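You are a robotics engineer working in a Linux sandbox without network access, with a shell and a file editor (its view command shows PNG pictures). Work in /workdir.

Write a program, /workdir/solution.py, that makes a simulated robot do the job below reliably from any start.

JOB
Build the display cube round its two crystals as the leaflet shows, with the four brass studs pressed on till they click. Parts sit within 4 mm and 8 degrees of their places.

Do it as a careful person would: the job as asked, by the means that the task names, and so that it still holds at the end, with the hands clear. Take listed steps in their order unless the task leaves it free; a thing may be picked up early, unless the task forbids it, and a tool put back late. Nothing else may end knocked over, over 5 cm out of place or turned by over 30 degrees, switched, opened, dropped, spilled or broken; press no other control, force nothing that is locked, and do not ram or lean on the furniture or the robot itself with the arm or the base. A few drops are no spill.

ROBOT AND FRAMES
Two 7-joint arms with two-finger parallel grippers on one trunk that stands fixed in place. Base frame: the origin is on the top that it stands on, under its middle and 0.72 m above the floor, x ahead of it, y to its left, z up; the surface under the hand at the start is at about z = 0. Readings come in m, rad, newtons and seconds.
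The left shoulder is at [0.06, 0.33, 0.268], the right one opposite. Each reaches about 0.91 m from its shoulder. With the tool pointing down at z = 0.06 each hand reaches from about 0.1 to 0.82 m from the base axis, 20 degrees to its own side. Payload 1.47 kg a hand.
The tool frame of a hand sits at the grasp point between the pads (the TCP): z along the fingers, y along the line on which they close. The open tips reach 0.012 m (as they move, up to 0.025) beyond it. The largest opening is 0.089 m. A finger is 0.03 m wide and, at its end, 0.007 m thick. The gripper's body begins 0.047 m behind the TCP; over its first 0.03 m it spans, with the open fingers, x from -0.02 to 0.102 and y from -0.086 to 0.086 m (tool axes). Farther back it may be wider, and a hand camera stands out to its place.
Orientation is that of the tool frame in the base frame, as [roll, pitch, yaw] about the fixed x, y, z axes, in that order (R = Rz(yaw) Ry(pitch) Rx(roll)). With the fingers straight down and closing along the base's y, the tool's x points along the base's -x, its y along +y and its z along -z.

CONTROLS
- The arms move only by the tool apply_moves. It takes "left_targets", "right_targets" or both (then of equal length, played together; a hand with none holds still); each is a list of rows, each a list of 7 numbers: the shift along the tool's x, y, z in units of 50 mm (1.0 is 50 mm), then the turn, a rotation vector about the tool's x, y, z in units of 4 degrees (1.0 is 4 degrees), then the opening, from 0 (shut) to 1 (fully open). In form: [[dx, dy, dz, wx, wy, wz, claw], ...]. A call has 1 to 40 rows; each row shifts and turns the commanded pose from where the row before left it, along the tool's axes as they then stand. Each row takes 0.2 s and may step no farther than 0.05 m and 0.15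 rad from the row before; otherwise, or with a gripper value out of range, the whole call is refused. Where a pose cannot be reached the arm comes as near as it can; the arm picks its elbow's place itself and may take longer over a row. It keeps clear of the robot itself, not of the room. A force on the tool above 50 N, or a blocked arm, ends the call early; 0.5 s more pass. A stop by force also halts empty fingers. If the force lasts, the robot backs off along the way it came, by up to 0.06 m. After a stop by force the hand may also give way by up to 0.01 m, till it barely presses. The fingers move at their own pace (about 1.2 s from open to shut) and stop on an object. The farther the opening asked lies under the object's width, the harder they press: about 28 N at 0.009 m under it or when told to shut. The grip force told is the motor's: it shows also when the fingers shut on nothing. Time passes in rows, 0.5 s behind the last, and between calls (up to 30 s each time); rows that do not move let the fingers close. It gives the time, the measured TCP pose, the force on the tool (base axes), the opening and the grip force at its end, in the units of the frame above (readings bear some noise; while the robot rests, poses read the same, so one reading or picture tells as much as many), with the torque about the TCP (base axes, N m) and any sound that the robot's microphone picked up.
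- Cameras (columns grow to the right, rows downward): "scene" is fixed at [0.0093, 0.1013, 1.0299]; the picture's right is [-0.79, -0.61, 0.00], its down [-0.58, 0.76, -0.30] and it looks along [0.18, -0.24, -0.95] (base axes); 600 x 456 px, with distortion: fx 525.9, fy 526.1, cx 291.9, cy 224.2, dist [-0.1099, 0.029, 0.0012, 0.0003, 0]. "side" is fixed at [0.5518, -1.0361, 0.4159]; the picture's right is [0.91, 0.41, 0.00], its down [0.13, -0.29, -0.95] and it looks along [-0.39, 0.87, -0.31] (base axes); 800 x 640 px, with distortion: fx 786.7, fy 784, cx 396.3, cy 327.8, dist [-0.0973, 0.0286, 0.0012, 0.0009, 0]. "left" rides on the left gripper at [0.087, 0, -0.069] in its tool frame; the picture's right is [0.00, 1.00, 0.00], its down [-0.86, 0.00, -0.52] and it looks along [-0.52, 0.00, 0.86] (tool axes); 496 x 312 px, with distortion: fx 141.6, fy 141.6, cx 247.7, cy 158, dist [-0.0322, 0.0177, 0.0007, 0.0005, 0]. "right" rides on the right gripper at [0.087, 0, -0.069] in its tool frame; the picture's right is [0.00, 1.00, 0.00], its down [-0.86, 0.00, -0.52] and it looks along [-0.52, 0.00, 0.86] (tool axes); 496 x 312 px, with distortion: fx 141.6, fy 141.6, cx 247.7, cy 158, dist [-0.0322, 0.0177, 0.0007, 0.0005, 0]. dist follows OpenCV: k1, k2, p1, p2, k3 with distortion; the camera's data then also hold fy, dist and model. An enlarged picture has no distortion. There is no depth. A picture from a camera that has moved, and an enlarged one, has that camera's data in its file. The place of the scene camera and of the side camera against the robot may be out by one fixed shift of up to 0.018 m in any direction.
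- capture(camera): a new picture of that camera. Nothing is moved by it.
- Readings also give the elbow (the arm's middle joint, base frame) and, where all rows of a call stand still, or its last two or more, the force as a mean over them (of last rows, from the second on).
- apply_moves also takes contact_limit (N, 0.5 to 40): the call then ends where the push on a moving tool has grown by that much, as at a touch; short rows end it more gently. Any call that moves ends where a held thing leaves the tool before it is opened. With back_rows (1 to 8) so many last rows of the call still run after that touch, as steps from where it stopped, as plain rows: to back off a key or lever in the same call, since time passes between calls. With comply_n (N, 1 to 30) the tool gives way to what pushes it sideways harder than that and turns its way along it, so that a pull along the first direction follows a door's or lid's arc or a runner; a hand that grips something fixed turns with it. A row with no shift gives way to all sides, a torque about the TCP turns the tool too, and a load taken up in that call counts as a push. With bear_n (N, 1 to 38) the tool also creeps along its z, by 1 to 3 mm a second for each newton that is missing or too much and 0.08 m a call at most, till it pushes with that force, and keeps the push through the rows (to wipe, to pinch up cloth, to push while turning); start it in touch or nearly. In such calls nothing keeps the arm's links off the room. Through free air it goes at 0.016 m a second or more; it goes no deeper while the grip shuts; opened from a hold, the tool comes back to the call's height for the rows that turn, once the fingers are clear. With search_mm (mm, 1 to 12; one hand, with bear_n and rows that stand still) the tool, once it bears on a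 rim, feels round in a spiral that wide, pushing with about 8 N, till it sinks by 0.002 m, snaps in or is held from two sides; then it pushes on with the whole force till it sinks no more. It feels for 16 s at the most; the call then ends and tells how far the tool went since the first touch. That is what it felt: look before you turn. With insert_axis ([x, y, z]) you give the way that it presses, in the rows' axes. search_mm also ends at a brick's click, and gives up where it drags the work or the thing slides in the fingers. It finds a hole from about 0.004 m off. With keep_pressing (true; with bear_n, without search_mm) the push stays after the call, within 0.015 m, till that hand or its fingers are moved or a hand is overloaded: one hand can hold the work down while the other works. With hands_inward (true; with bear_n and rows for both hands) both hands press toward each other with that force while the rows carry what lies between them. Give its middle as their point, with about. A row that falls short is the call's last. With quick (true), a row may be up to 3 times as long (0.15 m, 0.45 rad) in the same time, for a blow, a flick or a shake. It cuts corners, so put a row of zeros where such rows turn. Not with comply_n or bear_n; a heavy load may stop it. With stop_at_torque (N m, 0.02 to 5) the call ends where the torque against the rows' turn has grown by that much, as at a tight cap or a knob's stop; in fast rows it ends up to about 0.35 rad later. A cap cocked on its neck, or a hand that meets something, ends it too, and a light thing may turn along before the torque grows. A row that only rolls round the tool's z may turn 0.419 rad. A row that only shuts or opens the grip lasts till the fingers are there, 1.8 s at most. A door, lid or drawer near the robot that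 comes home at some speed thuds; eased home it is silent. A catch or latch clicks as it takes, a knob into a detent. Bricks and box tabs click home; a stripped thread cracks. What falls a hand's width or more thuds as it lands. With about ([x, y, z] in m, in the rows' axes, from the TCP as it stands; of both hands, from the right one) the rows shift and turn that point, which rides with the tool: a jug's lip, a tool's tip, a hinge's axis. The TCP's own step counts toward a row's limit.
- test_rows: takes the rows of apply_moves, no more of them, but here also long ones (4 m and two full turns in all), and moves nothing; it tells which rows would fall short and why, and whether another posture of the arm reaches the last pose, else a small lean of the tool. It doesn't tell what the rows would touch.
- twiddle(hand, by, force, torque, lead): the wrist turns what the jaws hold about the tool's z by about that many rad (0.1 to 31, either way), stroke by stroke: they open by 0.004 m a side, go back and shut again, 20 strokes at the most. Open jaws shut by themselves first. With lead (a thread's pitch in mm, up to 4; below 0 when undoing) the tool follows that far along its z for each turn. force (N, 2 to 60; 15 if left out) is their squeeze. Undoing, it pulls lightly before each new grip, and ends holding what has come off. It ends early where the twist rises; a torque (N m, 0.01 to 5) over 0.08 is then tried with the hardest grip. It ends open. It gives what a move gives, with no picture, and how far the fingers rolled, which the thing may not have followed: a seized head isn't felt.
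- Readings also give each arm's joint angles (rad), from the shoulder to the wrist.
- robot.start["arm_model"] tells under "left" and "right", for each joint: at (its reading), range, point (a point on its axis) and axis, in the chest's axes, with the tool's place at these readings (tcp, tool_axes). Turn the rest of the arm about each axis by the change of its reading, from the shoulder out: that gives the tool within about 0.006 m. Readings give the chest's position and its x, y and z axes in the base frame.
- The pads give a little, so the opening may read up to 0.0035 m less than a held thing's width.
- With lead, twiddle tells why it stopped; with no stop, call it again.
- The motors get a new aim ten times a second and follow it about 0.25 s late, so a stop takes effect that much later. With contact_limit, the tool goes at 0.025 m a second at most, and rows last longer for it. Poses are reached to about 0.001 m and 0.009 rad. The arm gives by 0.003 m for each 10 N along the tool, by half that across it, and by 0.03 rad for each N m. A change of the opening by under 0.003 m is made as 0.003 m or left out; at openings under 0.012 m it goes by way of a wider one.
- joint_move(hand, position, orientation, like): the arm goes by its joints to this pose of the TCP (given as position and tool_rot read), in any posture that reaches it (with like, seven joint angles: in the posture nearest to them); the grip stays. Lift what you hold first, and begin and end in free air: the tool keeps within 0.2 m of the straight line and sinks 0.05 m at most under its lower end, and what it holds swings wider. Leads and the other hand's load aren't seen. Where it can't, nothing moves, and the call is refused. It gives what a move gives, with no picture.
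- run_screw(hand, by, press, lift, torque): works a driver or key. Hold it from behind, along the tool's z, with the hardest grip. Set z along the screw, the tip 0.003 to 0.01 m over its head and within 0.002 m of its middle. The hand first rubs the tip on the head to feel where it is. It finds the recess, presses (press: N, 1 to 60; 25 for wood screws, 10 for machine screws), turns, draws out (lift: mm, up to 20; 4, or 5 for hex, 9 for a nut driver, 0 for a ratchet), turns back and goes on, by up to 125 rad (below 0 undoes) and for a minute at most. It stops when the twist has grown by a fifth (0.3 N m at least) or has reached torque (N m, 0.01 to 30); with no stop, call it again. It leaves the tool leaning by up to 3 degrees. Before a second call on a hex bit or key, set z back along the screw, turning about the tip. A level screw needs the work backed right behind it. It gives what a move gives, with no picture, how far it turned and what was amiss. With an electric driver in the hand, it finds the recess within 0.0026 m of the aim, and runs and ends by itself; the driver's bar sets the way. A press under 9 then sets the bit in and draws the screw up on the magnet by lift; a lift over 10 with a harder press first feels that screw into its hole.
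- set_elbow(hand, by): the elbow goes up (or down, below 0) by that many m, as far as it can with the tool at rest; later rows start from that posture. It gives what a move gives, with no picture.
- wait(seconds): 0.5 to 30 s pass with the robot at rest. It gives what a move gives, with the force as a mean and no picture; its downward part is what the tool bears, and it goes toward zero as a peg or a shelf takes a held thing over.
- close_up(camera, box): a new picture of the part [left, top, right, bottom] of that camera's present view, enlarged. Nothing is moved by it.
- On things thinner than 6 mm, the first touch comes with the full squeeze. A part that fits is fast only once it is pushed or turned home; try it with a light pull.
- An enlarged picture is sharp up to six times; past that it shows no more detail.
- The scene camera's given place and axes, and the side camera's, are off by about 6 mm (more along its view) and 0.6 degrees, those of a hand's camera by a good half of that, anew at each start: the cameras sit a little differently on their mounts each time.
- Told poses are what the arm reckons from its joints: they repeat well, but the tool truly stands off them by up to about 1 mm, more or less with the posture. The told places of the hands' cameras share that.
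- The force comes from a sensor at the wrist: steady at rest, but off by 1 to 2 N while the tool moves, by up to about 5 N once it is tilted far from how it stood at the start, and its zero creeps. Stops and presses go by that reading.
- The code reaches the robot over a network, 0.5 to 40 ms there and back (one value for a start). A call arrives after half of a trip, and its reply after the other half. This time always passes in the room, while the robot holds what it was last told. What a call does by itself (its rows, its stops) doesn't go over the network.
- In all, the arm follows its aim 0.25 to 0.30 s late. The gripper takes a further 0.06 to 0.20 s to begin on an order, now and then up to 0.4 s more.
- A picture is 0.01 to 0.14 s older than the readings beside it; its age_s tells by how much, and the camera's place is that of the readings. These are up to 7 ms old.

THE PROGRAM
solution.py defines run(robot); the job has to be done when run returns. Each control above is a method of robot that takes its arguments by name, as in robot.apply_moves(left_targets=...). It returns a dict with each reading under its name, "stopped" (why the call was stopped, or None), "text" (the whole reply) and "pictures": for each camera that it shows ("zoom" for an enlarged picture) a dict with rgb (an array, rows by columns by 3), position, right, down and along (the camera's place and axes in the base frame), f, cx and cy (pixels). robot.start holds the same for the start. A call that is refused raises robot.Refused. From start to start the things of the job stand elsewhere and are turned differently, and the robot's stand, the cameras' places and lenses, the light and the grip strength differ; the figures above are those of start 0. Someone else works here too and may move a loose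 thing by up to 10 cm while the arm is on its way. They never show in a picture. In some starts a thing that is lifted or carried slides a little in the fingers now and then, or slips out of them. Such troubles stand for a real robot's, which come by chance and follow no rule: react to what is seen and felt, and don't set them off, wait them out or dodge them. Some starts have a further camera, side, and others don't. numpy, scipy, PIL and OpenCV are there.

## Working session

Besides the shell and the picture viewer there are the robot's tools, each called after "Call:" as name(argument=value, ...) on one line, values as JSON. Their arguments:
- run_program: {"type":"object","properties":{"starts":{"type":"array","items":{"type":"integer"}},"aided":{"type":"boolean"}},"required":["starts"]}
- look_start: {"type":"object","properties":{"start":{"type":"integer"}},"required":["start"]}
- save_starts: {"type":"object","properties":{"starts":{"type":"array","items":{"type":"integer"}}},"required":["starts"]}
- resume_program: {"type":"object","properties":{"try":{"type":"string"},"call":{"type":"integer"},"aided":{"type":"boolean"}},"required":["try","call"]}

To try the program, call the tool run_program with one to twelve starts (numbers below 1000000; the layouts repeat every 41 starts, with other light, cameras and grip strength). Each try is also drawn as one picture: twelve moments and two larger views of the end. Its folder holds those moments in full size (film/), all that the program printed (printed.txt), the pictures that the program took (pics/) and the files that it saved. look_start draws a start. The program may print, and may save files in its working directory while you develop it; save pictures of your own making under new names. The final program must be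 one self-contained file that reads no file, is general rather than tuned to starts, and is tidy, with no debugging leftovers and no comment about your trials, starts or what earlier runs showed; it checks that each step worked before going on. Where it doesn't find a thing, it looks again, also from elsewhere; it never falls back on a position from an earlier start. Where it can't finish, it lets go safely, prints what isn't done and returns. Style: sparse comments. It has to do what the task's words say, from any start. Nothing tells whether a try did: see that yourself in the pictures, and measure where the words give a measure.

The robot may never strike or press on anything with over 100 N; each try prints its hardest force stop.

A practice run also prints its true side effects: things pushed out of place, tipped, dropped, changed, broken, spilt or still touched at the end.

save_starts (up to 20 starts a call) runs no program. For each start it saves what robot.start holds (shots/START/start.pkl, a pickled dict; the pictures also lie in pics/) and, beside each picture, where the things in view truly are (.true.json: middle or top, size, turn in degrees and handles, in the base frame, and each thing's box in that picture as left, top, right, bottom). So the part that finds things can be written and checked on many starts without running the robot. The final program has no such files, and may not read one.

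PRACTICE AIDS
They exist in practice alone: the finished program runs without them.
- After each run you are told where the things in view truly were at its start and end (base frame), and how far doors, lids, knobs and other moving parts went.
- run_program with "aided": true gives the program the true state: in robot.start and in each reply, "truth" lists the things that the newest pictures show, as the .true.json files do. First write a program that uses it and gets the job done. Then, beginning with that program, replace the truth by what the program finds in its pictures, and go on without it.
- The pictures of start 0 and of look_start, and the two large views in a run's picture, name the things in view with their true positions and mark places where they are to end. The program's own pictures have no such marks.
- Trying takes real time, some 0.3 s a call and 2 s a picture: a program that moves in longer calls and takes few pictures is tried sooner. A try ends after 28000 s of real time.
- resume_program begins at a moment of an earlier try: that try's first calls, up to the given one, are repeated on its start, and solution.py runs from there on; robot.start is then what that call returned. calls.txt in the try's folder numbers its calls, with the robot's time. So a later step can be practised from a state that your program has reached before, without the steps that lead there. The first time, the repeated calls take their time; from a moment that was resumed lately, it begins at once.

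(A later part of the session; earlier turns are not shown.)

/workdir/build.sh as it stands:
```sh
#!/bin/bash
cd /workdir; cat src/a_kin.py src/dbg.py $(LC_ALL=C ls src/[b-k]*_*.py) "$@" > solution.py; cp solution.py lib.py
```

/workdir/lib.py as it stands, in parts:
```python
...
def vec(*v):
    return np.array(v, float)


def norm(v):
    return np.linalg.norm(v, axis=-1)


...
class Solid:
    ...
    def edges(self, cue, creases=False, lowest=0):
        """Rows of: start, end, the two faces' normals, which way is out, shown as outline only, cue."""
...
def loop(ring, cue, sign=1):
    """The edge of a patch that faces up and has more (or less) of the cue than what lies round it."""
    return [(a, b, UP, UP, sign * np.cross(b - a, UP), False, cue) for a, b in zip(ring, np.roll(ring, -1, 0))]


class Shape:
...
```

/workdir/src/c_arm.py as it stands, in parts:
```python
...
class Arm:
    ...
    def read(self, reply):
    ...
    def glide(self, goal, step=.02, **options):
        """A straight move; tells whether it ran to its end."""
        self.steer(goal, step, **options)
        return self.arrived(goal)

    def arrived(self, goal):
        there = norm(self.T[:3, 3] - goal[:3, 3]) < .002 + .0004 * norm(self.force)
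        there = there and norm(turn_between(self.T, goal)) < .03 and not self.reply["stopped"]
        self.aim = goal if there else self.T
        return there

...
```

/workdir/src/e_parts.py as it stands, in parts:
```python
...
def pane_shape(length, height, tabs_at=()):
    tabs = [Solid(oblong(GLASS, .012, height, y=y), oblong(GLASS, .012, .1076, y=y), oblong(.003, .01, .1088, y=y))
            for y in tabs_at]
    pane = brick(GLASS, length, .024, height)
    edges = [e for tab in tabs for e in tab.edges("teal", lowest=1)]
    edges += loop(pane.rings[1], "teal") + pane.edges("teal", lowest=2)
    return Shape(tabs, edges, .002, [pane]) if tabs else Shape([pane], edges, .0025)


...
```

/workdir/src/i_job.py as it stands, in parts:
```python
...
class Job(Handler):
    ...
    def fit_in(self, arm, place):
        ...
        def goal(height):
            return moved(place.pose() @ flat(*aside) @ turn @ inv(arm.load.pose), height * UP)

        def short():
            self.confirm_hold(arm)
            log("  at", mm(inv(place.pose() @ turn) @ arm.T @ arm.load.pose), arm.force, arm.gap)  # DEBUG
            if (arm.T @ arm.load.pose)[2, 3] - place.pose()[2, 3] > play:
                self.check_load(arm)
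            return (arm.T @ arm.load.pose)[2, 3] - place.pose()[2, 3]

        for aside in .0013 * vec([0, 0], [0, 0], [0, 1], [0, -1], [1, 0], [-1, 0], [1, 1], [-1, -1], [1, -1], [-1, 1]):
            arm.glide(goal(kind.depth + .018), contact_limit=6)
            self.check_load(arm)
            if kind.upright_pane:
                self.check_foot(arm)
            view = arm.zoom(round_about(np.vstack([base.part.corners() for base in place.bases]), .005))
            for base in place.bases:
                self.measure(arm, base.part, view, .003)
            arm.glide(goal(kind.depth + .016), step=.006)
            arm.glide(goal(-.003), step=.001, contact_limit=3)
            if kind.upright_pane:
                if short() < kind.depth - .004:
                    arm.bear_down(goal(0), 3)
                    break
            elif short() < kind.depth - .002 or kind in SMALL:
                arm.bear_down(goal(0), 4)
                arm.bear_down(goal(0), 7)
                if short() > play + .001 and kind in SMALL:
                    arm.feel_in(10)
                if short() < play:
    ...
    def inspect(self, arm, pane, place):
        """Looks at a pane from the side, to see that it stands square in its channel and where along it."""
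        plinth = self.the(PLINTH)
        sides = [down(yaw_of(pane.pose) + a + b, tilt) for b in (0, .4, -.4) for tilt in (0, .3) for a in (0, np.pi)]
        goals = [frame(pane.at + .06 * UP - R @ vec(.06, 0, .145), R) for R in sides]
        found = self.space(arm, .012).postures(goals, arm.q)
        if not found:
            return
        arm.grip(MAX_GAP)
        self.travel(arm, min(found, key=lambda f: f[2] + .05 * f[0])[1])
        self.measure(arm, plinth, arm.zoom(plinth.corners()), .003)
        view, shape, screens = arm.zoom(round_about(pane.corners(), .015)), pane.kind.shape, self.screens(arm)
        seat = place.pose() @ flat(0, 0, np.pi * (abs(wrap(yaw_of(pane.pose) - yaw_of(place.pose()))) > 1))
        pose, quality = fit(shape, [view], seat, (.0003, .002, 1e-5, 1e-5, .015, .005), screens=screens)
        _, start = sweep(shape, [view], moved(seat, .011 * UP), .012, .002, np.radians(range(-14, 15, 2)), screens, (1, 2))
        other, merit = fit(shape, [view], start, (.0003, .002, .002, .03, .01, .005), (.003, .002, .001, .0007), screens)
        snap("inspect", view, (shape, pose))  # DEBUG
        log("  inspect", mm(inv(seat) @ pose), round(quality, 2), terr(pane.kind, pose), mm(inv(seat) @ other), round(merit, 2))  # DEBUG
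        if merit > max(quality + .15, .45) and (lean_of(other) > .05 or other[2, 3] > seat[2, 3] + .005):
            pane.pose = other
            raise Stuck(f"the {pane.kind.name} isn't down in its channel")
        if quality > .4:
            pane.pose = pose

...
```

```bash
cd /workdir && cat src/g_see.py src/hh_find.py
```

```text
# ---------------------------------------------------------------- finding things in pictures

CELL = .005
GRID = np.stack(np.meshgrid(np.arange(-.25, 1.0, CELL), np.arange(-1.0, 1.0, CELL), [0.0]), -1)[:, :, 0]
TABLE = vec(.06, -.15, 4.7)
TINTS = {  # red, blue and brightness against the table's, and their spreads
    PLINTH: ((-.1, .17, -.6), (.07, .08, .45)), RACK: ((.16, -.22, .3), (.07, .11, .45)),
    TOP: ((-.17, .11, .3), (.06, .07, .45)), SHEET: ((-.075, .11, .28), (.04, .05, .3))}


def hidden(eye, points, balls):
    """Which points lie behind any of the balls, seen from eye."""
    rays, centres = (points - eye).astype(np.float32), (balls[:, :3] - eye).astype(np.float32)
    along = unit(rays) @ centres.T
    aside = (centres ** 2).sum(1) - along ** 2
    return ((along > 0) & (along < norm(rays)[:, None] + balls[:, 3]) & (aside < balls[:, 3] ** 2)).any(1)


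def in_sight(view, points, balls):
    eye = view.T[:3, 3]
    seen = ~hidden(eye, points, balls)
    for solid, T in gripper_screens(view):
        seen &= ~solid.hides(put(inv(T), points), put(inv(T), eye))
    return seen


def silhouette(view, solids, pose, margin=0.0):
    mask = np.zeros(view.rgb.shape[:2], np.uint8)
    for solid in solids:
        points = round_about(put(pose, solid.rings.reshape(-1, 3)), margin)
        if (put(inv(view.T), points)[:, 2] > .01).all():
            cv2.fillConvexPoly(mask, cv2.convexHull(view.pixels(points).round().astype(np.int32)), 1)
    return mask > 0


class Look:
    """A picture, where the robot leaves it open, and its colours against the table's."""

    def __init__(self, view, balls, table=None):
        self.view = view
        uv = np.stack(np.meshgrid(*[np.arange(1.5, n, 4) for n in view.size]), -1)
        self.ground = view.on_level(uv, 0.0).reshape(*uv.shape[:2], 3)
        seen = in_sight(view, self.ground.reshape(-1, 3), balls).reshape(uv.shape[:2])
        view.open = self.fine(cv2.erode(seen.astype(np.float32), np.ones((3, 3)))) > .5
        tone = np.dstack([*view.chroma(), np.log(cv2.GaussianBlur(view.layer("bright"), (0, 0), .7) + 14)])
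        if table is None:
            samples = self.coarse(tone)[seen & (norm((self.ground[..., :2] - [.22, 0]) / [.24, .6]) < 1)]
            table = np.median(np.vstack([samples, TABLE]), 0)
            for width in (.07, .05, .04):
                alike = samples[norm(samples[:, :2] - table[:2]) < width]
                table = np.median(alike, 0) if len(alike) > 20 else table
        self.table, self.tone = table, (tone - table).astype(np.float32)

    def fine(self, image):
        return cv2.resize(image.astype(np.float32), self.view.rgb.shape[1::-1])

    def coarse(self, image):
        return cv2.resize(image.astype(np.float32), self.ground.shape[1::-1], interpolation=cv2.INTER_AREA)

    def likeness(self, centre, spread):
        return np.exp(-.25 * (((self.tone - centre) / spread) ** 2).sum(-1) ** 1.5).astype(np.float32)

    def from_above(self, image, z):
        uv = self.view.pixels(GRID + z * UP).astype(np.float32)
        return cv2.remap(image * self.view.open, uv[..., 0], uv[..., 1], cv2.INTER_LINEAR)

    def blobs(self, bare):
        """Patches of the bare table that differ in colour from what is round them: kind, pixels, middle."""
        tone, share, table = self.coarse(self.tone), self.coarse(bare), 0
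        for spread in (3, 1.5, 1):
            weight = share * np.exp(-norm((tone - table) / vec(.04, .05, .25) / spread) ** 2 / 2) + 1e-6
            table = cv2.GaussianBlur(tone * weight[..., None], (0, 0), 5) / cv2.GaussianBlur(weight, (0, 0), 5)[..., None]
        red, blue, bright = np.moveaxis(cv2.GaussianBlur(self.tone - self.fine(table), (0, 0), 1), -1, 0)
        tints = {TALL: (blue > .3) & (red > .08), STUD: red - blue > .22,
                 CLIP: (blue - red > .11 - np.maximum(bright - .2, 0) / 3) & (np.abs(blue + red - .1) < .16) & (bright > -.35)}
        for kind, tint in tints.items():
            tint = cv2.morphologyEx((tint & bare).astype(np.uint8), cv2.MORPH_CLOSE, np.ones((3, 3)))
            _, labels, stats, middles = cv2.connectedComponentsWithStats(tint)
            depths = put(inv(self.view.T), self.view.on_level(middles, .012))[:, 2]
            areas = stats[:, cv2.CC_STAT_AREA] * (depths / self.view.f[0]) ** 2
            for k in np.flatnonzero((areas[1:] > 6e-5) & (areas[1:] < 3e-3)) + 1:
                yield SQUAT if kind is STUD and areas[k] > 6.5e-4 else kind, labels == k, middles[k]


def patches(kind):
    """Level oblongs (z, size x, size y, middle y, weight) that show the kind's colour, or the table round it."""
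    if kind is SHEET:
        found = [(0, .42, .04, -.12, -1.5)]
        for z in (.02, .06, .11, .18):
            y = put(LEAFLET, [0, z / LEAFLET[2, 1], 0])[1]
            found += [(z, .42, .025, y, 2), (z, .5, .025, y, -1)]
        return found
    x, y, *_ = kind.body[0]
    return [({PLINTH: FLOOR, RACK: RACK_FLOOR, TOP: GLASS}[kind], *patch)
            for patch in ((x, y, 0, 2), (x + .05, y + .05, 0, -1))]


def scan(kind, looks, allowed, count=4):
    """The poses on the table at which the pictures show most of the kind's colour and least round it."""
    shapes = patches(kind)
    evidence = [look.likeness(*TINTS[kind]) - look.likeness(0, (.045, .055, .5)) for look in looks]
    maps = {}
    for z in {s[0] for s in shapes}:
        seen = sum(look.from_above(np.ones_like(e), z) for look, e in zip(looks, evidence))
        maps[z] = sum(look.from_above(e, z) for look, e in zip(looks, evidence)) / np.maximum(seen, 1)
    reach = int((kind.radius + .05) / CELL)
    cells = np.stack(np.meshgrid(*[np.arange(-reach, reach + 1) * CELL] * 2), -1)
    yaws = np.radians(np.arange(-165, -14, 5) if kind is SHEET else np.arange(0, 180, 5))
    scores = []
    for yaw in yaws:
        local = cells @ rz(yaw)[:2, :2]
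        kernels = {z: sum(w * (np.abs(local - [0, y]) < vec(sx, sy) / 2).all(-1)
                          for level, sx, sy, y, w in shapes if level == z).astype(np.float32) for z in maps}
        scores.append(sum(cv2.filter2D(maps[z], -1, k, borderType=cv2.BORDER_CONSTANT) for z, k in kernels.items())
                      / sum(np.abs(k).sum() for k in kernels.values()))
    best, turn = np.where(allowed, np.max(scores, 0), -1), np.argmax(scores, 0)
    found = []
    for _ in range(count):
        k = np.unravel_index(best.argmax(), best.shape)
        found.append((best[k], flat(*GRID[k][:2], yaws[turn[k]])))
        best[norm(GRID - GRID[k]) < .05] = -1
    return found


Sighting = namedtuple("Sighting", "merit kind pose")


def align(kind, views, pose, reach, step, turns=(0,)):
    """Seeks a part that stands upright near pose, by its edges; turns are in degrees."""
    score, pose = sweep(kind.shape, views, pose, reach, step, np.radians(turns))
    give = (2 * step, 2 * step, 1e-5, 1e-5, 1e-5, 1e-5 if kind.round else .06)
    pose, quality = fit(kind.shape, views, pose, give, (.001 + 1.2 * step, .0008 + .7 * step, .001 + .5 * step))
    return Sighting(score * quality, kind, pose)


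def slide_between(shape, pose, before, after):
    """How far a held part has sunk between two pictures from the hand, and how alike they then are."""
    fingers = silhouette(before, [solid for solid, _ in gripper_screens(before)[1:]], before.tool, .0008)
    v, u = 2 * np.array(np.nonzero((silhouette(before, shape.solids, pose, .0008) & ~fingers)[::2, ::2]))
    if len(v) < 50:
        return 0.0, 0.0
    eye, rays = before.T[:3, 3], before.rays(np.c_[u, v])
    depth = np.min([solid.depths(put(inv(pose), eye), rays @ pose[:3, :3]) for solid in shape.solids], 0)
    hit = depth < 1
    u, v, points = u[hit], v[hit], eye + rays[hit] * depth[hit, None]
    old, new = (np.sqrt(norm(view.slopes("any", 1.5)[1])) for view in (before, after))
    slides, alike = np.arange(-.004, .0201, .00025), []
    for slide in slides:
        x, y = before.pixels(points - slide * UP).round().clip(0, before.size - 1).astype(int).T
        alike.append(np.corrcoef(old[v, u], new[y, x])[0, 1])
    best = np.argmax(np.nan_to_num(alike) - 5 * np.abs(slides))
    return slides[best], alike[best]


# ---------------------------------------------------------------- looking round

BIG, PANES, SMALL = (PLINTH, RACK, TOP), (MIRROR, SIDE), (TALL, SQUAT, STUD, CLIP)
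KIT = BIG + PANES + SMALL


class Finder(Mover):
    lost = None

    def look(self, view, table=None):
        return Look(view, self.blinds(view), table)

    def first_look(self):
        """Finds the leaflet, which marks out the work place."""
        looks = [self.look(View(self.robot.start["pictures"][a.name], a)) for a in self.arms]
        looks.append(self.look(View(self.robot.start["pictures"]["scene"])))
        ahead = norm((GRID[..., :2] - [.3, 0]) / [.4, .8]) < 1
        plinth = scan(PLINTH, looks, ahead, 1)[0][1]
        found = [sweep(SHEET.shape, [look.view for look in looks], pose, (.1, .03), .01, np.radians(range(-8, 9, 2)))
                 for _, pose in scan(SHEET, looks, ahead & (norm(GRID - plinth[:3, 3]) < .6), 3)]
        self.parts.append(Part(SHEET, max(found, key=lambda f: f[0])[1]))

    def in_view(self, view, cells, posture=None):
        """Which of these places on the table the camera shows well."""
        eye = view.T[:3, 3]
        seen = view.inside(view.pixels(cells), 8) & (norm(cells - eye) < 1.6 * eye[2])
        seen &= in_sight(view, cells, self.blinds(view, posture) + [0, 0, 0, .012])
        for part in self.parts:
            if part.kind.height > .06 and not self.holder(part):
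                seen &= ~part.kind.shape.bulk.hides(put(inv(part.pose), cells), put(inv(part.pose), eye))
        return seen

    def next_outlook(self, cells, wanted, used):
        """The arm and posture whose camera shows most of what is wanted, from a place not used yet."""
        sheet, best = self.the(SHEET).pose, (0.0, None, None)
        for arm in self.arms:
            spots = [put(sheet, [x, y, .38]) for x in np.arange(-.3, .5, .13) for y in (-.24, -.36, -.48, -.6)]
            spots = [p for p in spots if .18 < norm(p[:2] - arm.kin.shoulder[:2]) < .56
                     and all(norm(p - eye) > .05 for eye in used)]
            turns = [down(yaw_of(sheet) + k * np.pi / 2, .8) for k in range(4)]
            goals = [frame(p - R @ arm.eye[:3, 3], R) for p in spots for R in turns]
            tried = set()
            for i, q, cost in self.space(arm, .02).postures(goals, arm.q) if goals else ():
                if i not in tried:
                    tried.add(i)
                    gain = wanted @ self.in_view(arm.camera_at(goals[i]), cells, q) / (1.5 + cost)
                    best = max(best, (gain, arm, q), key=lambda b: b[0])
        return best[1:]

    def look_round(self, near=None):
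        """Pictures of the work place from one outlook after another: the whole view and its enlarged parts."""
        x, y = np.meshgrid(np.arange(-.42, .56, .025), np.arange(-.68, -.04, .025))
        cells = put(self.the(SHEET).pose, np.c_[x.ravel(), y.ravel(), np.full(x.size, .005)])
        cells = cells[np.min([distance(b, cells) for b in self.stand + self.the(SHEET).blocks()], 0) > 0]
        wanted, used = np.where(cells[:, 0] > -.02, 1.0, .2), []
        if near is not None:
            wanted *= np.where(norm(cells[:, :2] - near[:2]) < .14, 1, .03)
        for arm in self.arms:
            self.rise(arm)
        for _ in range(9):
            arm, posture = self.next_outlook(cells, wanted, used)
            if arm is None:
                return
            used.append(put(arm.kin.fk(posture), arm.eye[:3, 3]))
            try:
                self.travel(arm, posture)
            except NoWay:
                continue
            whole = self.look(arm.view())
            seen = self.in_view(whole.view, cells)
            uv, size, tiles = whole.view.pixels(cells), whole.view.size * .36, []
            least = .02 * (wanted @ seen)
            for corner in np.stack(np.meshgrid(*[[0, .32, .64]] * 2), -1).reshape(-1, 2) * whole.view.size:
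                inside = seen & ((uv > corner + 2) & (uv < corner + size - 2)).all(1)
                if wanted @ inside > least:
                    tiles.append(self.look(arm.view([*map(float, corner), *map(float, corner + size)]), whole.table))
            around = whole.view.pixels(round_about(np.vstack([cells, cells + .03 * UP]), .015))
            wanted[seen] *= np.where(whole.view.inside(around).reshape(8, -1).all(0), .15, .7)[seen]
            log("outlook", arm.name, mm(whole.view.T), len(tiles), (wanted > .5).sum(), arm.reply["time"])  # DEBUG
            yield whole, tiles

    def work_zone(self, points):
        x, y, _ = np.moveaxis(put(inv(self.the(SHEET).pose), points), -1, 0)
        return (x > -.5) & (x < .58) & (y > -.75) & (y < .06) & (points[..., 0] > -.09)

    def spot_big(self, kind, whole, tiles):
        views = [tile.view for tile in tiles]
        turns = [a + b for a in (-6, -3, 0, 3, 6) for b in range(0, 360, {PLINTH: 180, RACK: 90, TOP: 360}[kind])]
        last = [(.5, self.lost.pose)] if self.lost and self.lost.kind is kind else []
        for score, pose in scan(kind, [whole], self.work_zone(GRID), 2) + last:
            if score > .25:
                seen = align(kind, views, pose, .036, .004, turns)
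                yield seen._replace(merit=seen.merit * np.sqrt(score))

    def spot_panes(self, rack, tiles):
        """The panes that stand in the slots of a rack at this pose."""
        for kind, slot in zip((MIRROR, SIDE, SIDE), SLOTS):
            seen = align(kind, [tile.view for tile in tiles], rack @ slot, .01, .002, (-2, 0, 2))
            if seen.merit > .2:
                yield seen._replace(pose=rack @ slot)

    def spot_small(self, tile):
        view = tile.view
        bare = view.open & (tile.fine(self.work_zone(tile.ground)) > .5)
        for part in self.parts:
            if part.placed or part.kind not in SMALL:
                bare &= ~silhouette(view, part.kind.shape.bodies, part.pose, .003)
        for kind, blob, middle in tile.blobs(bare):
            at = view.on_level(middle, .55 * kind.height)[0]
            seen = align(kind, [view], flat(*at[:2]), .008, .001, [0] if kind.round else range(0, 180, 10))
            shape = silhouette(view, kind.shape.solids, seen.pose)
            if shape.any() and bare[shape].mean() > .75 and blob[shape].mean() > .22:
                yield seen._replace(merit=seen.merit * shape[blob].mean() ** 2)

    def missing(self, kinds):
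        return [kind for kind in kinds if len(self.every(kind)) < kind.count]

    def adopt(self, sightings, least):
        """Takes the best sightings for parts, as long as they are short of the kit and stand free."""
        for merit, kind, pose in sorted(sightings, key=lambda s: -s.merit):
            log("   seen", kind.name, round(merit, 2), mm(pose)) if merit > .12 and self.lost and kind is self.lost.kind else 0  # DEBUG
            gap = .018 if kind in SMALL else .04
            if merit > least and self.missing([kind]) and all(
                    norm(pose[:3, 3] - p.at) > gap for p in self.parts if (p.kind in SMALL) == (kind in SMALL)):
                self.parts.append(Part(kind, pose))

    def renew_rack(self, outlooks):
        """Finds the rack together with the panes that are still in it."""
        out = sum(p.placed or self.holder(p) is not None for p in self.parts if p.kind in PANES)
        found = []
        for whole, tiles in outlooks:
            for rack in self.spot_big(RACK, whole, tiles):
                panes = list(self.spot_panes(rack.pose, tiles))
                found += [(rack.merit + sum(p.merit for p in panes), [rack, *panes])] * (len(panes) + out == len(SLOTS))
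        if found:
            self.parts = [p for p in self.parts if p.placed or self.holder(p) or p.kind not in (RACK, *PANES)]
            self.parts += [Part(s.kind, s.pose) for s in max(found, key=lambda f: f[0])[1]]

    def recognise(self, outlooks, fresh):
        """Adds the missing parts from these pictures; tells whether the kit is complete then."""
        self.adopt([s for kind in self.missing((PLINTH, TOP)) for o in fresh for s in self.spot_big(kind, *o)], .18)
        if self.missing(PANES):
            self.renew_rack(fresh)
        if self.missing(SMALL) and not self.missing(BIG):
            self.adopt([s for _, tiles in outlooks for tile in tiles for s in self.spot_small(tile)], .28)
        return not self.missing(KIT)

    def survey(self, near=None):
        """Looks round till all of the kit is found; gives the pictures."""
        outlooks = []
        for outlook in self.look_round(near):
            outlooks.append(outlook)
            keep("look_%d" % self.arms[0].other.reply["time"] + "_%d" % self.arms[0].reply["time"], [outlook[0], *outlook[1]]) if near is not None else 0  # DEBUG
            if self.recognise(outlooks, [outlook]):
                return outlooks
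        raise Trouble("can't find the " + ", the ".join(kind.name for kind in self.missing(KIT)))

    def review(self, outlooks):
        """Goes through the pictures again, now that the cameras' mounts are known."""
        sheet, known = self.the(SHEET), self.parts
        views = [tile.view for _, tiles in outlooks for tile in tiles]
        pose, quality = fit(SHEET.shape, views, sheet.pose, (.01, .01, 1e-5, 1e-5, 1e-5, .02), (.015, .01, .006))
        log("leaflet", mm(sheet.pose), mm(pose), quality)  # DEBUG
        sheet.pose = pose if quality > .5 else sheet.pose
        self.parts = [sheet, self.the(PLINTH)]
        if not self.recognise(outlooks, outlooks):
            self.parts = known

    def find_again(self, part):
        self.parts.remove(part)
        self.lost = part
        self.survey(part.at)
        if part.kind is PLINTH:
            found = self.the(PLINTH)
            self.parts[self.parts.index(found)] = part
            self.shift(part, found.pose)

    def prepare(self):
        self.first_look()
        for _ in range(4):
            self.parts, self.builders = [self.the(SHEET)], []
            outlooks = self.survey()
            log("surveyed", *[(p.kind.name[:2], terr(p.kind, p.pose)) for p in self.parts])  # DEBUG
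            try:
                for arm in self.arms:
                    self.calibrate(arm)
            except (Lost, NoWay) as trouble:
                log("LOST", trouble)  # DEBUG
                continue
            self.review(outlooks)
            log("reviewed", *[(p.kind.name[:2], terr(p.kind, p.pose)) for p in self.parts])  # DEBUG
            return
        raise Trouble("the plinth can't be measured")
```

```bash
cd /workdir && cat off.py why.py lg.sh dev.py mos.py
```

```text
import time,sys
from dev import *
import lib
from lib import *
class R: pass
NAMES={'cube plinth':PLINTH,'tall crystal':TALL,'squat crystal':SQUAT,'mirror pane':MIRROR,'side pane':SIDE,'chrome clip':CLIP,'top pane':TOP,'brass stud':STUD,'display cube leaflet':SHEET,'pane holder':RACK}
def true_parts(th):
    P=[]
    for t in th:
        k=NAMES.get(t['name'])
        if k is None or any(p.kind is k and norm(p.at[:2]-t['centre'][:2])<.005 for p in P): continue
        P.append(Part(k,flat(*t['centre'][:2],np.radians(t['yaw'])+(np.pi/2 if k is MIRROR else 0),t['foot_top_z'][0])))
    g=lambda k:[p for p in P if p.kind is k]
    if not g(RACK):
        m=g(MIRROR)[0]; d=m.pose[:3,0]*np.sign(m.pose[:3,0]@(m.at-g(SIDE)[0].at)); c=m.at-.1*d
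        P.append(Part(RACK,flat(c[0],c[1],np.arctan2(d[1],d[0])-np.pi/2)))
    return P
def bench(s,cls=None):
    r=R(); r.start=start(s); b=(cls or Bench)(r); b.parts=true_parts(truth(s)); b.builders=list(b.arms)
    if not b.the(SHEET): b.parts.append(Part(SHEET,flat(.596,round((b.the(RACK).at[1]*.5+b.the(TOP).at[1]*.5)-.02,1),-np.pi/2)))
    return b
def places(b):
    P=b.the(PLINTH).pose
    o=[(TALL,flat(-RING_X,RING_Y,0,FLOOR)),(SQUAT,flat(RING_X,RING_Y,0,FLOOR)),(MIRROR,flat(0,BACK_Y,np.pi/2,FLOOR))]+[(SIDE,flat(x,0,0,FLOOR)) for x in(-SIDE_X,SIDE_X)]
    o+=[(CLIP,flat(x,y,0,.118)) for x in(-SIDE_X,SIDE_X) for y in(-TAB_Y,TAB_Y)]+[(TOP,flat(0,0,0,.134))]+[(STUD,flat(x,y,0,.139)) for x in(-SIDE_X,SIDE_X) for y in(-TAB_Y,TAB_Y)]
    return [(k,P@T) for k,T in o]
if __name__=='__main__':
  for s in map(int,sys.argv[1:]):
    b=bench(s,Job); t0=time.time(); out=[]
    for a in b.arms: a.q=b.resting(a)
    ns=[len(b.stations(a)) for a in b.arms]; b.builders=[a for a,n in zip(b.arms,ns) if n>=4]; out.append(str(ns))
    for k,T in places(b):
        p=[p for p in b.every(k) if not p.placed][0]
        try: w,spot=b.plan(p,T); tag=('' if spot is None else '*')+('!' if w.opening-w.grip.width<.01 else '')+('p' if w.grip in k.spare_grips else '')
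        except Trouble: w=None
        out.append(f"{k.name[0]}{tag}{w.arm.name[0].upper()}{w.tilt or ''}" if w else f"{k.name[:2]}:FAIL{p.at[:2].round(3)}")
        p.pose,p.placed=T,True
    print(s,' '.join(out),'%.0fs'%(time.time()-t0),flush=True)
def kept(run,s,n,b):
    arms={a.name:a for a in b.arms}; out=[]
    for d,hand,table in pickle.load(open(f'/workdir/runs/{run:03d}_start{s}/look{n}.pkl','rb')):
        v=View.__new__(View); v.__dict__.update(d); v.cache={}; v.arm=arms.get(hand); op=v.open
        l=Look(v,vec([0,0,9,0]),table); v.open=op; out.append(l)
    return out
from off import *
s,name,idx=int(sys.argv[1]),sys.argv[2],int(sys.argv[3])
b=bench(s,Job)
for a in b.arms: a.q=b.resting(a)
n=0
for k,T in places(b):
    p=[p for p in b.every(k) if not p.placed][0]
    if k.name.startswith(name):
        if n==idx: break
        n+=1
    p.pose,p.placed=T,True
print('part',mm(p.pose),'target',mm(T),'sheet',mm(b.the(SHEET).pose))
def why(arm,pose,grip,yaws,tilt,tight):
    opening=grip.width+(.009 if tight else .016); ob=b.obstacles(p,pose[2,3]+grip.tips-.001)
    sp=Space(arm,ob,opening,margin=.0015 if tight else .004,other=b.resting(arm.other))
    tools=np.array([grasp(grip,y,tilt) for y in yaws]); hr=sp.hand_room(pose@tools)
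    if hr.max()<=0: return 'hand%.0f'%(hr.max()*1e3)
    G=pose@tools[hr>0]
    if not sp.postures(G,arm.q):
        room=sp.room; sp.room=lambda q:np.ones(len(q)); f=sp.postures(G,arm.q); sp.room=room
        if not f: return 'ik'
        q=np.array([x[1] for x in f]); r=sp.room(q); q=q[r.argmax()][None]
        L,TT=arm.kin.balls(q); m=LINK>=2
        a=[sp.apart(L[:,m],LINK_BALLS[m,4]+.012,sp.things)[0],sp.apart(L[:,m],LINK_BALLS[m,4]+.008,sp.stand)[0],L[0,m,2].min()-.08]
        return 'room%.0f%s'%(r.max()*1e3,(['T','S','F']+['self'])[int(np.argmin([abs(x-r.max()) for x in a]+[1e-6]))])
    return 'OK' if b.way(arm,p,pose,grip,yaws,tilt,tight) else 'slide'
for arm in b.arms:
  for grip in [*k.grips,*k.spare_grips]:
    for what,pose in(('pick',p.pose),('place',T)):
        print(arm.name[0],grip.width,what,' '.join('%s:%s'%(t,why(arm,pose,grip,b.yaws(grip.yaw,True),t,True)) for t in (-.6,-.45,-.25,-.12,0,.12,.25,.5,.7,.9,1.1)))
if len(sys.argv)>4:
    from pr import part as pn
    grip=k.grips[0]; op=float(sys.argv[4]); hb=hand_balls(op); nm=pn(hb)
    ob=[(q.kind.name[:5],x) for q in b.parts if q is not p for x in q.blocks()]+[('wall',x) for x in b.walls()]+[('st%d'%i,x) for i,x in enumerate(b.stand)]
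    for tilt in (-.6,.7,.9,1.1):
        out=[]
        for y in b.yaws(grip.yaw,True):
            P=put(p.pose@grasp(grip,y,tilt),hb[:,:3]); d=np.array([distance(x,P)-hb[:,3] for _,x in ob]+[(norm(P[:,None]-b.arms[0].guard[:,:3])-b.arms[0].guard[:,3]).min(1)-hb[:,3]]); i,j=np.unravel_index(d.argmin(),d.shape)
            out.append((round(d.min()*1e3),round(np.degrees(wrap(y+yaw_of(p.pose)))),(ob+[('guard',0)])[i][0],str(nm[j])))
        print(tilt,sorted(out)[::-1][:4])
#!/bin/bash
sed -E 's/: the force on the tool changed.*//; s/stopped in row ([0-9]+) \((left|right) hand\)/stop\1/; s/-0\.0\b/0/g; s/\b0\.0\b/0/g; s/ +/ /g; s/\[ /[/g' /workdir/runs/$1/log.txt | cut -c1-${W:-170}
import pickle, numpy as np, json, cv2, glob
def start(s): return pickle.load(open(f'/workdir/shots/{s}/start.pkl','rb'))
def truth(s):
    th={}
    for f in glob.glob(f'/workdir/shots/{s}/pics/*.true.json'):
        for t in json.load(open(f))['things']:
            th[(t['name'],tuple(t['centre']))]=t
    return list(th.values())
def proj(c,P):
    d=np.asarray(P,float)-c['position']; z=d@c['along']; x=d@c['right']/z; y=d@c['down']/z
    if 'dist' in c:
        k=c['dist']; r2=x*x+y*y; g=1+k[0]*r2+k[1]*r2*r2
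        x,y=x*g+2*k[2]*x*y+k[3]*(r2+2*x*x), y*g+k[2]*(r2+2*y*y)+2*k[3]*x*y
    return np.stack([np.where(z>0,c['f']*x+c['cx'],-99), c.get('fy',c['f'])*y+c['cy']],-1)
def load(f):
    c={k:(np.array(v) if isinstance(v,list) else v) for k,v in json.load(open(f[:-4]+'.json')).items()}
    c['rgb']=cv2.imread(f)[...,::-1].copy(); return c
class FA:
    def __init__(s): s.mount=np.zeros(6); s.T=None; s.gap=None
def lv(f,arm=None,gap=None):
    import lib
    v=lib.View(load(f),arm)
    if gap is not None:
        v.gap=gap; v.tool=v.told@lib.inv(lib.frame((.087,0,-.069),lib.vec([0,1,0],[-.8563,0,-.5165],[-.5165,0,.8563]).T))
    return v
def draw(shape,v,pose,scale=1,screens=()):
    import lib
    im=cv2.resize(v.rgb[...,::-1],None,fx=scale,fy=scale,interpolation=cv2.INTER_CUBIC).copy()
    k,uv,n=shape.shown(v,pose,screens)
    for p in uv: cv2.circle(im,tuple(int(x) for x in ((p+.5)*scale-.5)*16),12,(0,0,255),-1,cv2.LINE_AA,4)
    return im
def sv(run,n,arms={}):
    import lib
    d=pickle.load(open(glob.glob(f'/workdir/runs/{run:03d}*/s{n:03d}.pkl' if isinstance(run,int) else f'/workdir/runs/{run}/s{n:03d}.pkl')[0],'rb'))
    v=lib.View.__new__(lib.View); v.__dict__.update(d); v.cache={}; v.arm=None; v.open=d.get('open',np.ones(v.rgb.shape[:2],bool))
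    if d['hand']:
        v.arm=arms.get(d['hand']) or FA()
        if d['hand'] not in arms: v.arm.mount=d['mount']
    return v
import cv2,glob,numpy as np,sys
def mos(files,cols,out='/tmp/m.png',w=None):
    ims=[cv2.imread(f) if isinstance(f,str) else f for f in files]
    if w: ims=[cv2.resize(i,(w,int(i.shape[0]*w/i.shape[1])),interpolation=cv2.INTER_AREA) for i in ims]
    H=max(i.shape[0] for i in ims);W=max(i.shape[1] for i in ims)
    rows=(len(ims)+cols-1)//cols
    M=np.zeros((rows*H,cols*W,3),np.uint8)
    for k,i in enumerate(ims):
        M[k//cols*H:k//cols*H+i.shape[0],k%cols*W:k%cols*W+i.shape[1]]=i
    cv2.imwrite(out,M)
if __name__=='__main__':
    mos(sys.argv[3:],int(sys.argv[1]),w=int(sys.argv[2]) or None)
```

```bash
cd /workdir && python - <<'E'
import re
def sub(f,a,b):
    s=open(f).read(); assert s.count(a)==1,(f,a,s.count(a)); open(f,'w').write(s.replace(a,b))
sub('src/i_job.py','R @ vec(.06, 0, .145)','R @ vec(-.025, 0, .135)')
sub('src/i_job.py','for tilt in (0, .3) for a in (0, np.pi)]','for tilt in (0, .3, -.3) for a in (0, np.pi)]')
sub('src/e_parts.py','''    edges = [e for tab in tabs for e in tab.edges("teal", lowest=1)]
    edges += loop(pane.rings[1], "teal") + pane.edges("teal", lowest=2)
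    return Shape(tabs, edges, .002, [pane]) if tabs else Shape([pane], edges, .0025)''','''    edges = [e for tab in tabs for e in tab.edges("teal", lowest=1)] + loop(pane.rings[1], "teal")
    return Shape(tabs, edges + pane.edges("teal", lowest=2), .002, [pane]) if tabs else Shape([pane], edges, .0025)''')
sub('src/i_job.py','arm.glide(goal(kind.depth + .016), step=.006)','arm.settle(goal(kind.depth + .016))')
sub('src/i_job.py','if short() < kind.depth - .004:','if short() < kind.depth - .0035:')
sub('src/c_arm.py','''    def arrived(self, goal):''','''    def settle(self, goal):
        """A short move in free air that makes good what it misses its goal by."""
        if self.glide(goal, step=.006) and norm((self.T - goal)[:2, 3]) < .0009:
            return
        self.aim = self.T
        self.glide(goal, step=.006)

    def arrived(self, goal):''')
E
./build.sh; grep -n "at \[" runs/017_*/log.txt runs/018_*/log.txt | head -60 | cut -c1-150
```

```text
runs/017_start2/log.txt:88:  at [0.1 0.0 0.3 | -0.1 0.0 0.3] [-0.4  0.1  0.1] 0.0284
runs/017_start2/log.txt:89:  at [0.1 -0.0 0.2 | 0.1 -0.2 -0.4] [0.  0.  8.8] 0.0284
runs/017_start2/log.txt:90:  at [0.1 -0.0 0.2 | 0.1 -0.2 -0.4] [0.  0.  8.8] 0.0284
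runs/017_start2/log.txt:116:  at [0.1 -0.0 4.1 | -0.0 0.0 0.0] [0.5 0.3 0.1] 0.0376
runs/017_start2/log.txt:118:  at [-0.6 0.6 0.0 | 0.1 0.0 -0.1] [-0.7  1.2  7.3] 0.0376
runs/017_start2/log.txt:119:  at [-0.6 0.6 0.0 | 0.1 0.0 -0.1] [-0.7  1.2  7.3] 0.0376
runs/017_start2/log.txt:130:  at [-0.1 0.1 12.1 | 0.2 0.2 -0.0] [-0.1 -0.4  0.3] 0.0048
runs/017_start2/log.txt:132:  at [-0.1 0.1 11.9 | 0.2 -0.1 -0.0] [ 0.2 -0.7  7.5] 0.0048
runs/017_start2/log.txt:134:  at [-0.1 0.1 11.9 | 0.2 -0.1 -0.0] [ 0.2 -0.7  7.5] 0.0048
runs/017_start2/log.txt:140:  at [0.6 -1.8 13.3 | -0.6 -0.2 -0.1] [ 0.4 -1.3  0.7] 0.0048
runs/017_start2/log.txt:142:  at [-0.1 -1.7 12.9 | -0.3 -0.1 -0.1] [ 1.5 -5.7  5. ] 0.0053
runs/017_start2/log.txt:144:  at [-0.1 -1.7 12.9 | -0.3 -0.1 -0.1] [ 1.5 -5.7  5. ] 0.0053
runs/017_start2/log.txt:150:  at [-0.5 -1.6 15.1 | -0.4 -0.0 -0.2] [ 0.3 -2.7 -0.9] 0.0048
runs/017_start2/log.txt:152:  at [-0.0 0.1 16.0 | -0.2 -0.2 0.1] [ 0.6 -7.3  4.7] 0.0048
runs/017_start2/log.txt:154:  at [-0.0 0.1 16.0 | -0.2 -0.2 0.1] [ 0.6 -7.3  4.7] 0.0048
runs/017_start2/log.txt:160:  at [0.3 -0.8 23.4 | -0.3 -0.2 -0.1] [ 0.4  0.1 -1.4] 0.0053
runs/017_start2/log.txt:166:  at [0.3 -1.0 18.2 | -0.1 0.3 0.0] [ 0.3 -0.9 -1.7] 0.0048
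runs/017_start2/log.txt:168:  at [0.9 -1.1 17.5 | -0.2 -0.2 0.2] [-1.4 -1.8  5.3] 0.0053
runs/017_start2/log.txt:170:  at [0.9 -1.1 17.5 | -0.2 -0.2 0.2] [-1.4 -1.8  5.3] 0.0053
runs/017_start2/log.txt:176:  at [-0.0 -0.7 18.2 | 0.1 -0.3 0.0] [ 0.8 -1.   0.5] 0.0053
runs/017_start2/log.txt:178:  at [-0.4 -0.7 17.9 | -0.2 -0.5 -0.0] [ 2.5 -2.7  3.6] 0.0053
runs/017_start2/log.txt:180:  at [-0.4 -0.7 17.9 | -0.2 -0.5 -0.0] [ 2.5 -2.7  3.6] 0.0053
runs/017_start2/log.txt:186:  at [0.5 -0.6 21.7 | -0.9 0.4 -0.0] [-0.2 -1.8 -1.3] 0.0053
runs/017_start2/log.txt:192:  at [-0.2 -0.5 17.8 | 0.3 -0.5 -0.0] [ 0.5 -3.4 -1.3] 0.0048
runs/017_start2/log.txt:194:  at [-0.8 -0.5 17.4 | 0.2 0.1 -0.0] [ 1.8 -3.5  5.3] 0.0048
runs/017_start2/log.txt:196:  at [-0.8 -0.5 17.4 | 0.2 0.1 -0.0] [ 1.8 -3.5  5.3] 0.0048
runs/017_start2/log.txt:202:  at [2.8 -4.1 31.3 | 0.2 -0.3 -0.4] [ 0.2 -0.1 -0.7] 0.0048
runs/017_start2/log.txt:208:  at [-0.3 -2.4 27.7 | 0.2 -0.5 0.1] [ 0.8 -0.3 -0.8] 0.0053
runs/017_start2/log.txt:223:  at [0.3 0.1 1.9 | 0.2 -0.1 0.0] [ 0.3 -0.4  1. ] 0.0048
runs/017_start2/log.txt:224:  at [-0.4 -0.4 1.5 | 0.0 0.1 -0.1] [ 0.9 -2.5  6.2] 0.0048
runs/017_start2/log.txt:225:  at [-0.4 -0.4 1.5 | 0.0 0.1 -0.1] [ 0.9 -2.5  6.2] 0.0048
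runs/017_start2/log.txt:236:  at [0.1 0.1 0.1 | 0.1 -0.0 -0.1] [-0.1 -0.3  0.4] 0.0048
runs/017_start2/log.txt:237:  at [-0.0 0.0 -0.0 | 0.1 -0.0 -0.1] [ 1.  -0.1  6.3] 0.0048
runs/017_start2/log.txt:238:  at [-0.0 0.0 -0.0 | 0.1 -0.0 -0.1] [ 1.  -0.1  6.3] 0.0048
runs/017_start2/log.txt:249:  at [0.3 -0.0 0.4 | 0.2 -0.1 -0.0] [-0.4  0.1  0.6] 0.0048
runs/017_start2/log.txt:250:  at [-0.3 -0.0 0.1 | -0.1 0.1 -0.0] [-1.4 -1.3  8.6] 0.0048
runs/017_start2/log.txt:251:  at [-0.3 -0.0 0.1 | -0.1 0.1 -0.0] [-1.4 -1.3  8.6] 0.0048
runs/017_start2/log.txt:261:  at [-0.5 -0.3 9.0 | 0.0 0.0 -0.1] [0.5 0.  1. ] 0.0128
runs/017_start2/log.txt:263:  at [1.1 0.2 8.8 | 0.1 -0.2 -0.0] [ 1.2 -0.4  6.8] 0.0128
runs/017_start2/log.txt:265:  at [0.7 -1.8 8.9 | -0.1 0.0 -0.6] [-1.3 -0.4  9.5] 0.0128
runs/017_start2/log.txt:270:  at [-0.8 -1.1 9.1 | -0.1 -0.1 0.5] [ 0.6 -0.3  0.9] 0.0128
runs/017_start2/log.txt:272:  at [0.1 0.6 8.9 | 0.2 0.2 0.2] [ 1.3 -0.2  7.2] 0.0128
runs/017_start2/log.txt:274:  at [-0.3 -1.9 8.9 | 0.1 -0.0 -0.6] [0.  0.  7.6] 0.0128
runs/017_start2/log.txt:279:  at [-0.3 -2.4 9.0 | -0.2 0.1 0.9] [ 0.7 -0.1  1. ] 0.0128
runs/017_start2/log.txt:281:  at [0.6 -1.8 8.8 | 0.1 0.3 0.0] [ 1.3 -0.2  6.9] 0.0128
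runs/017_start2/log.txt:283:  at [0.9 -4.1 8.8 | 0.2 0.0 -1.0] [-2.1 -0.4  9.8] 0.0128
runs/017_start2/log.txt:288:  at [-0.9 0.9 6.9 | -0.1 0.2 0.7] [-0.3 -0.2  0.7] 0.0128
runs/017_start2/log.txt:290:  at [0.0 2.1 -0.3 | -0.3 0.0 0.2] [-2.7 -0.1  7.9] 0.0128
runs/017_start2/log.txt:291:  at [0.0 2.1 -0.3 | -0.3 0.0 0.2] [-2.7 -0.1  7.9] 0.0128
runs/017_start3/log.txt:110:  at [-0.1 0.4 2.9 | 0.1 -0.1 0.3] [ 0.3 -0.2 -0.6] 0.0284
runs/017_start3/log.txt:112:  at [0.5 0.4 -0.0 | -0.1 -0.0 -0.2] [ 0.2 -1.6  6.5] 0.0284
runs/017_start3/log.txt:113:  at [0.5 0.4 -0.0 | -0.1 -0.0 -0.2] [ 0.2 -1.6  6.5] 0.0284
runs/017_start3/log.txt:123:  at [0.4 -0.5 0.9 | 0.0 -0.1 -0.0] [ 0.7 -0.1  0. ] 0.0364
runs/017_start3/log.txt:124:  at [0.2 0.1 0.8 | -0.2 -0.2 0.1] [ 1.8 -0.7  4.4] 0.0364
runs/017_start3/log.txt:125:  at [0.2 0.1 0.8 | -0.2 -0.2 0.1] [ 1.8 -0.7  4.4] 0.0364
runs/017_start3/log.txt:136:  at [0.2 0.2 16.6 | 0.1 -0.1 0.3] [ 0.2  0.3 -1.3] 0.0048
runs/017_start3/log.txt:138:  at [-0.4 -0.1 -0.2 | 0.0 0.1 -0.1] [1.2 2.6 6.2] 0.0052
runs/017_start3/log.txt:139:  at [-0.4 -0.1 -0.2 | 0.0 0.1 -0.1] [1.2 2.6 6.2] 0.0052
runs/017_start3/log.txt:152:  at [0.6 1.3 1.0 | 0.2 0.0 0.0] [1.1 0.7 0.6] 0.0048
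runs/017_start3/log.txt:153:  at [-0.0 1.2 0.9 | 0.4 -0.1 -0.0] [ 2.1 -0.7  4.9] 0.0052
```

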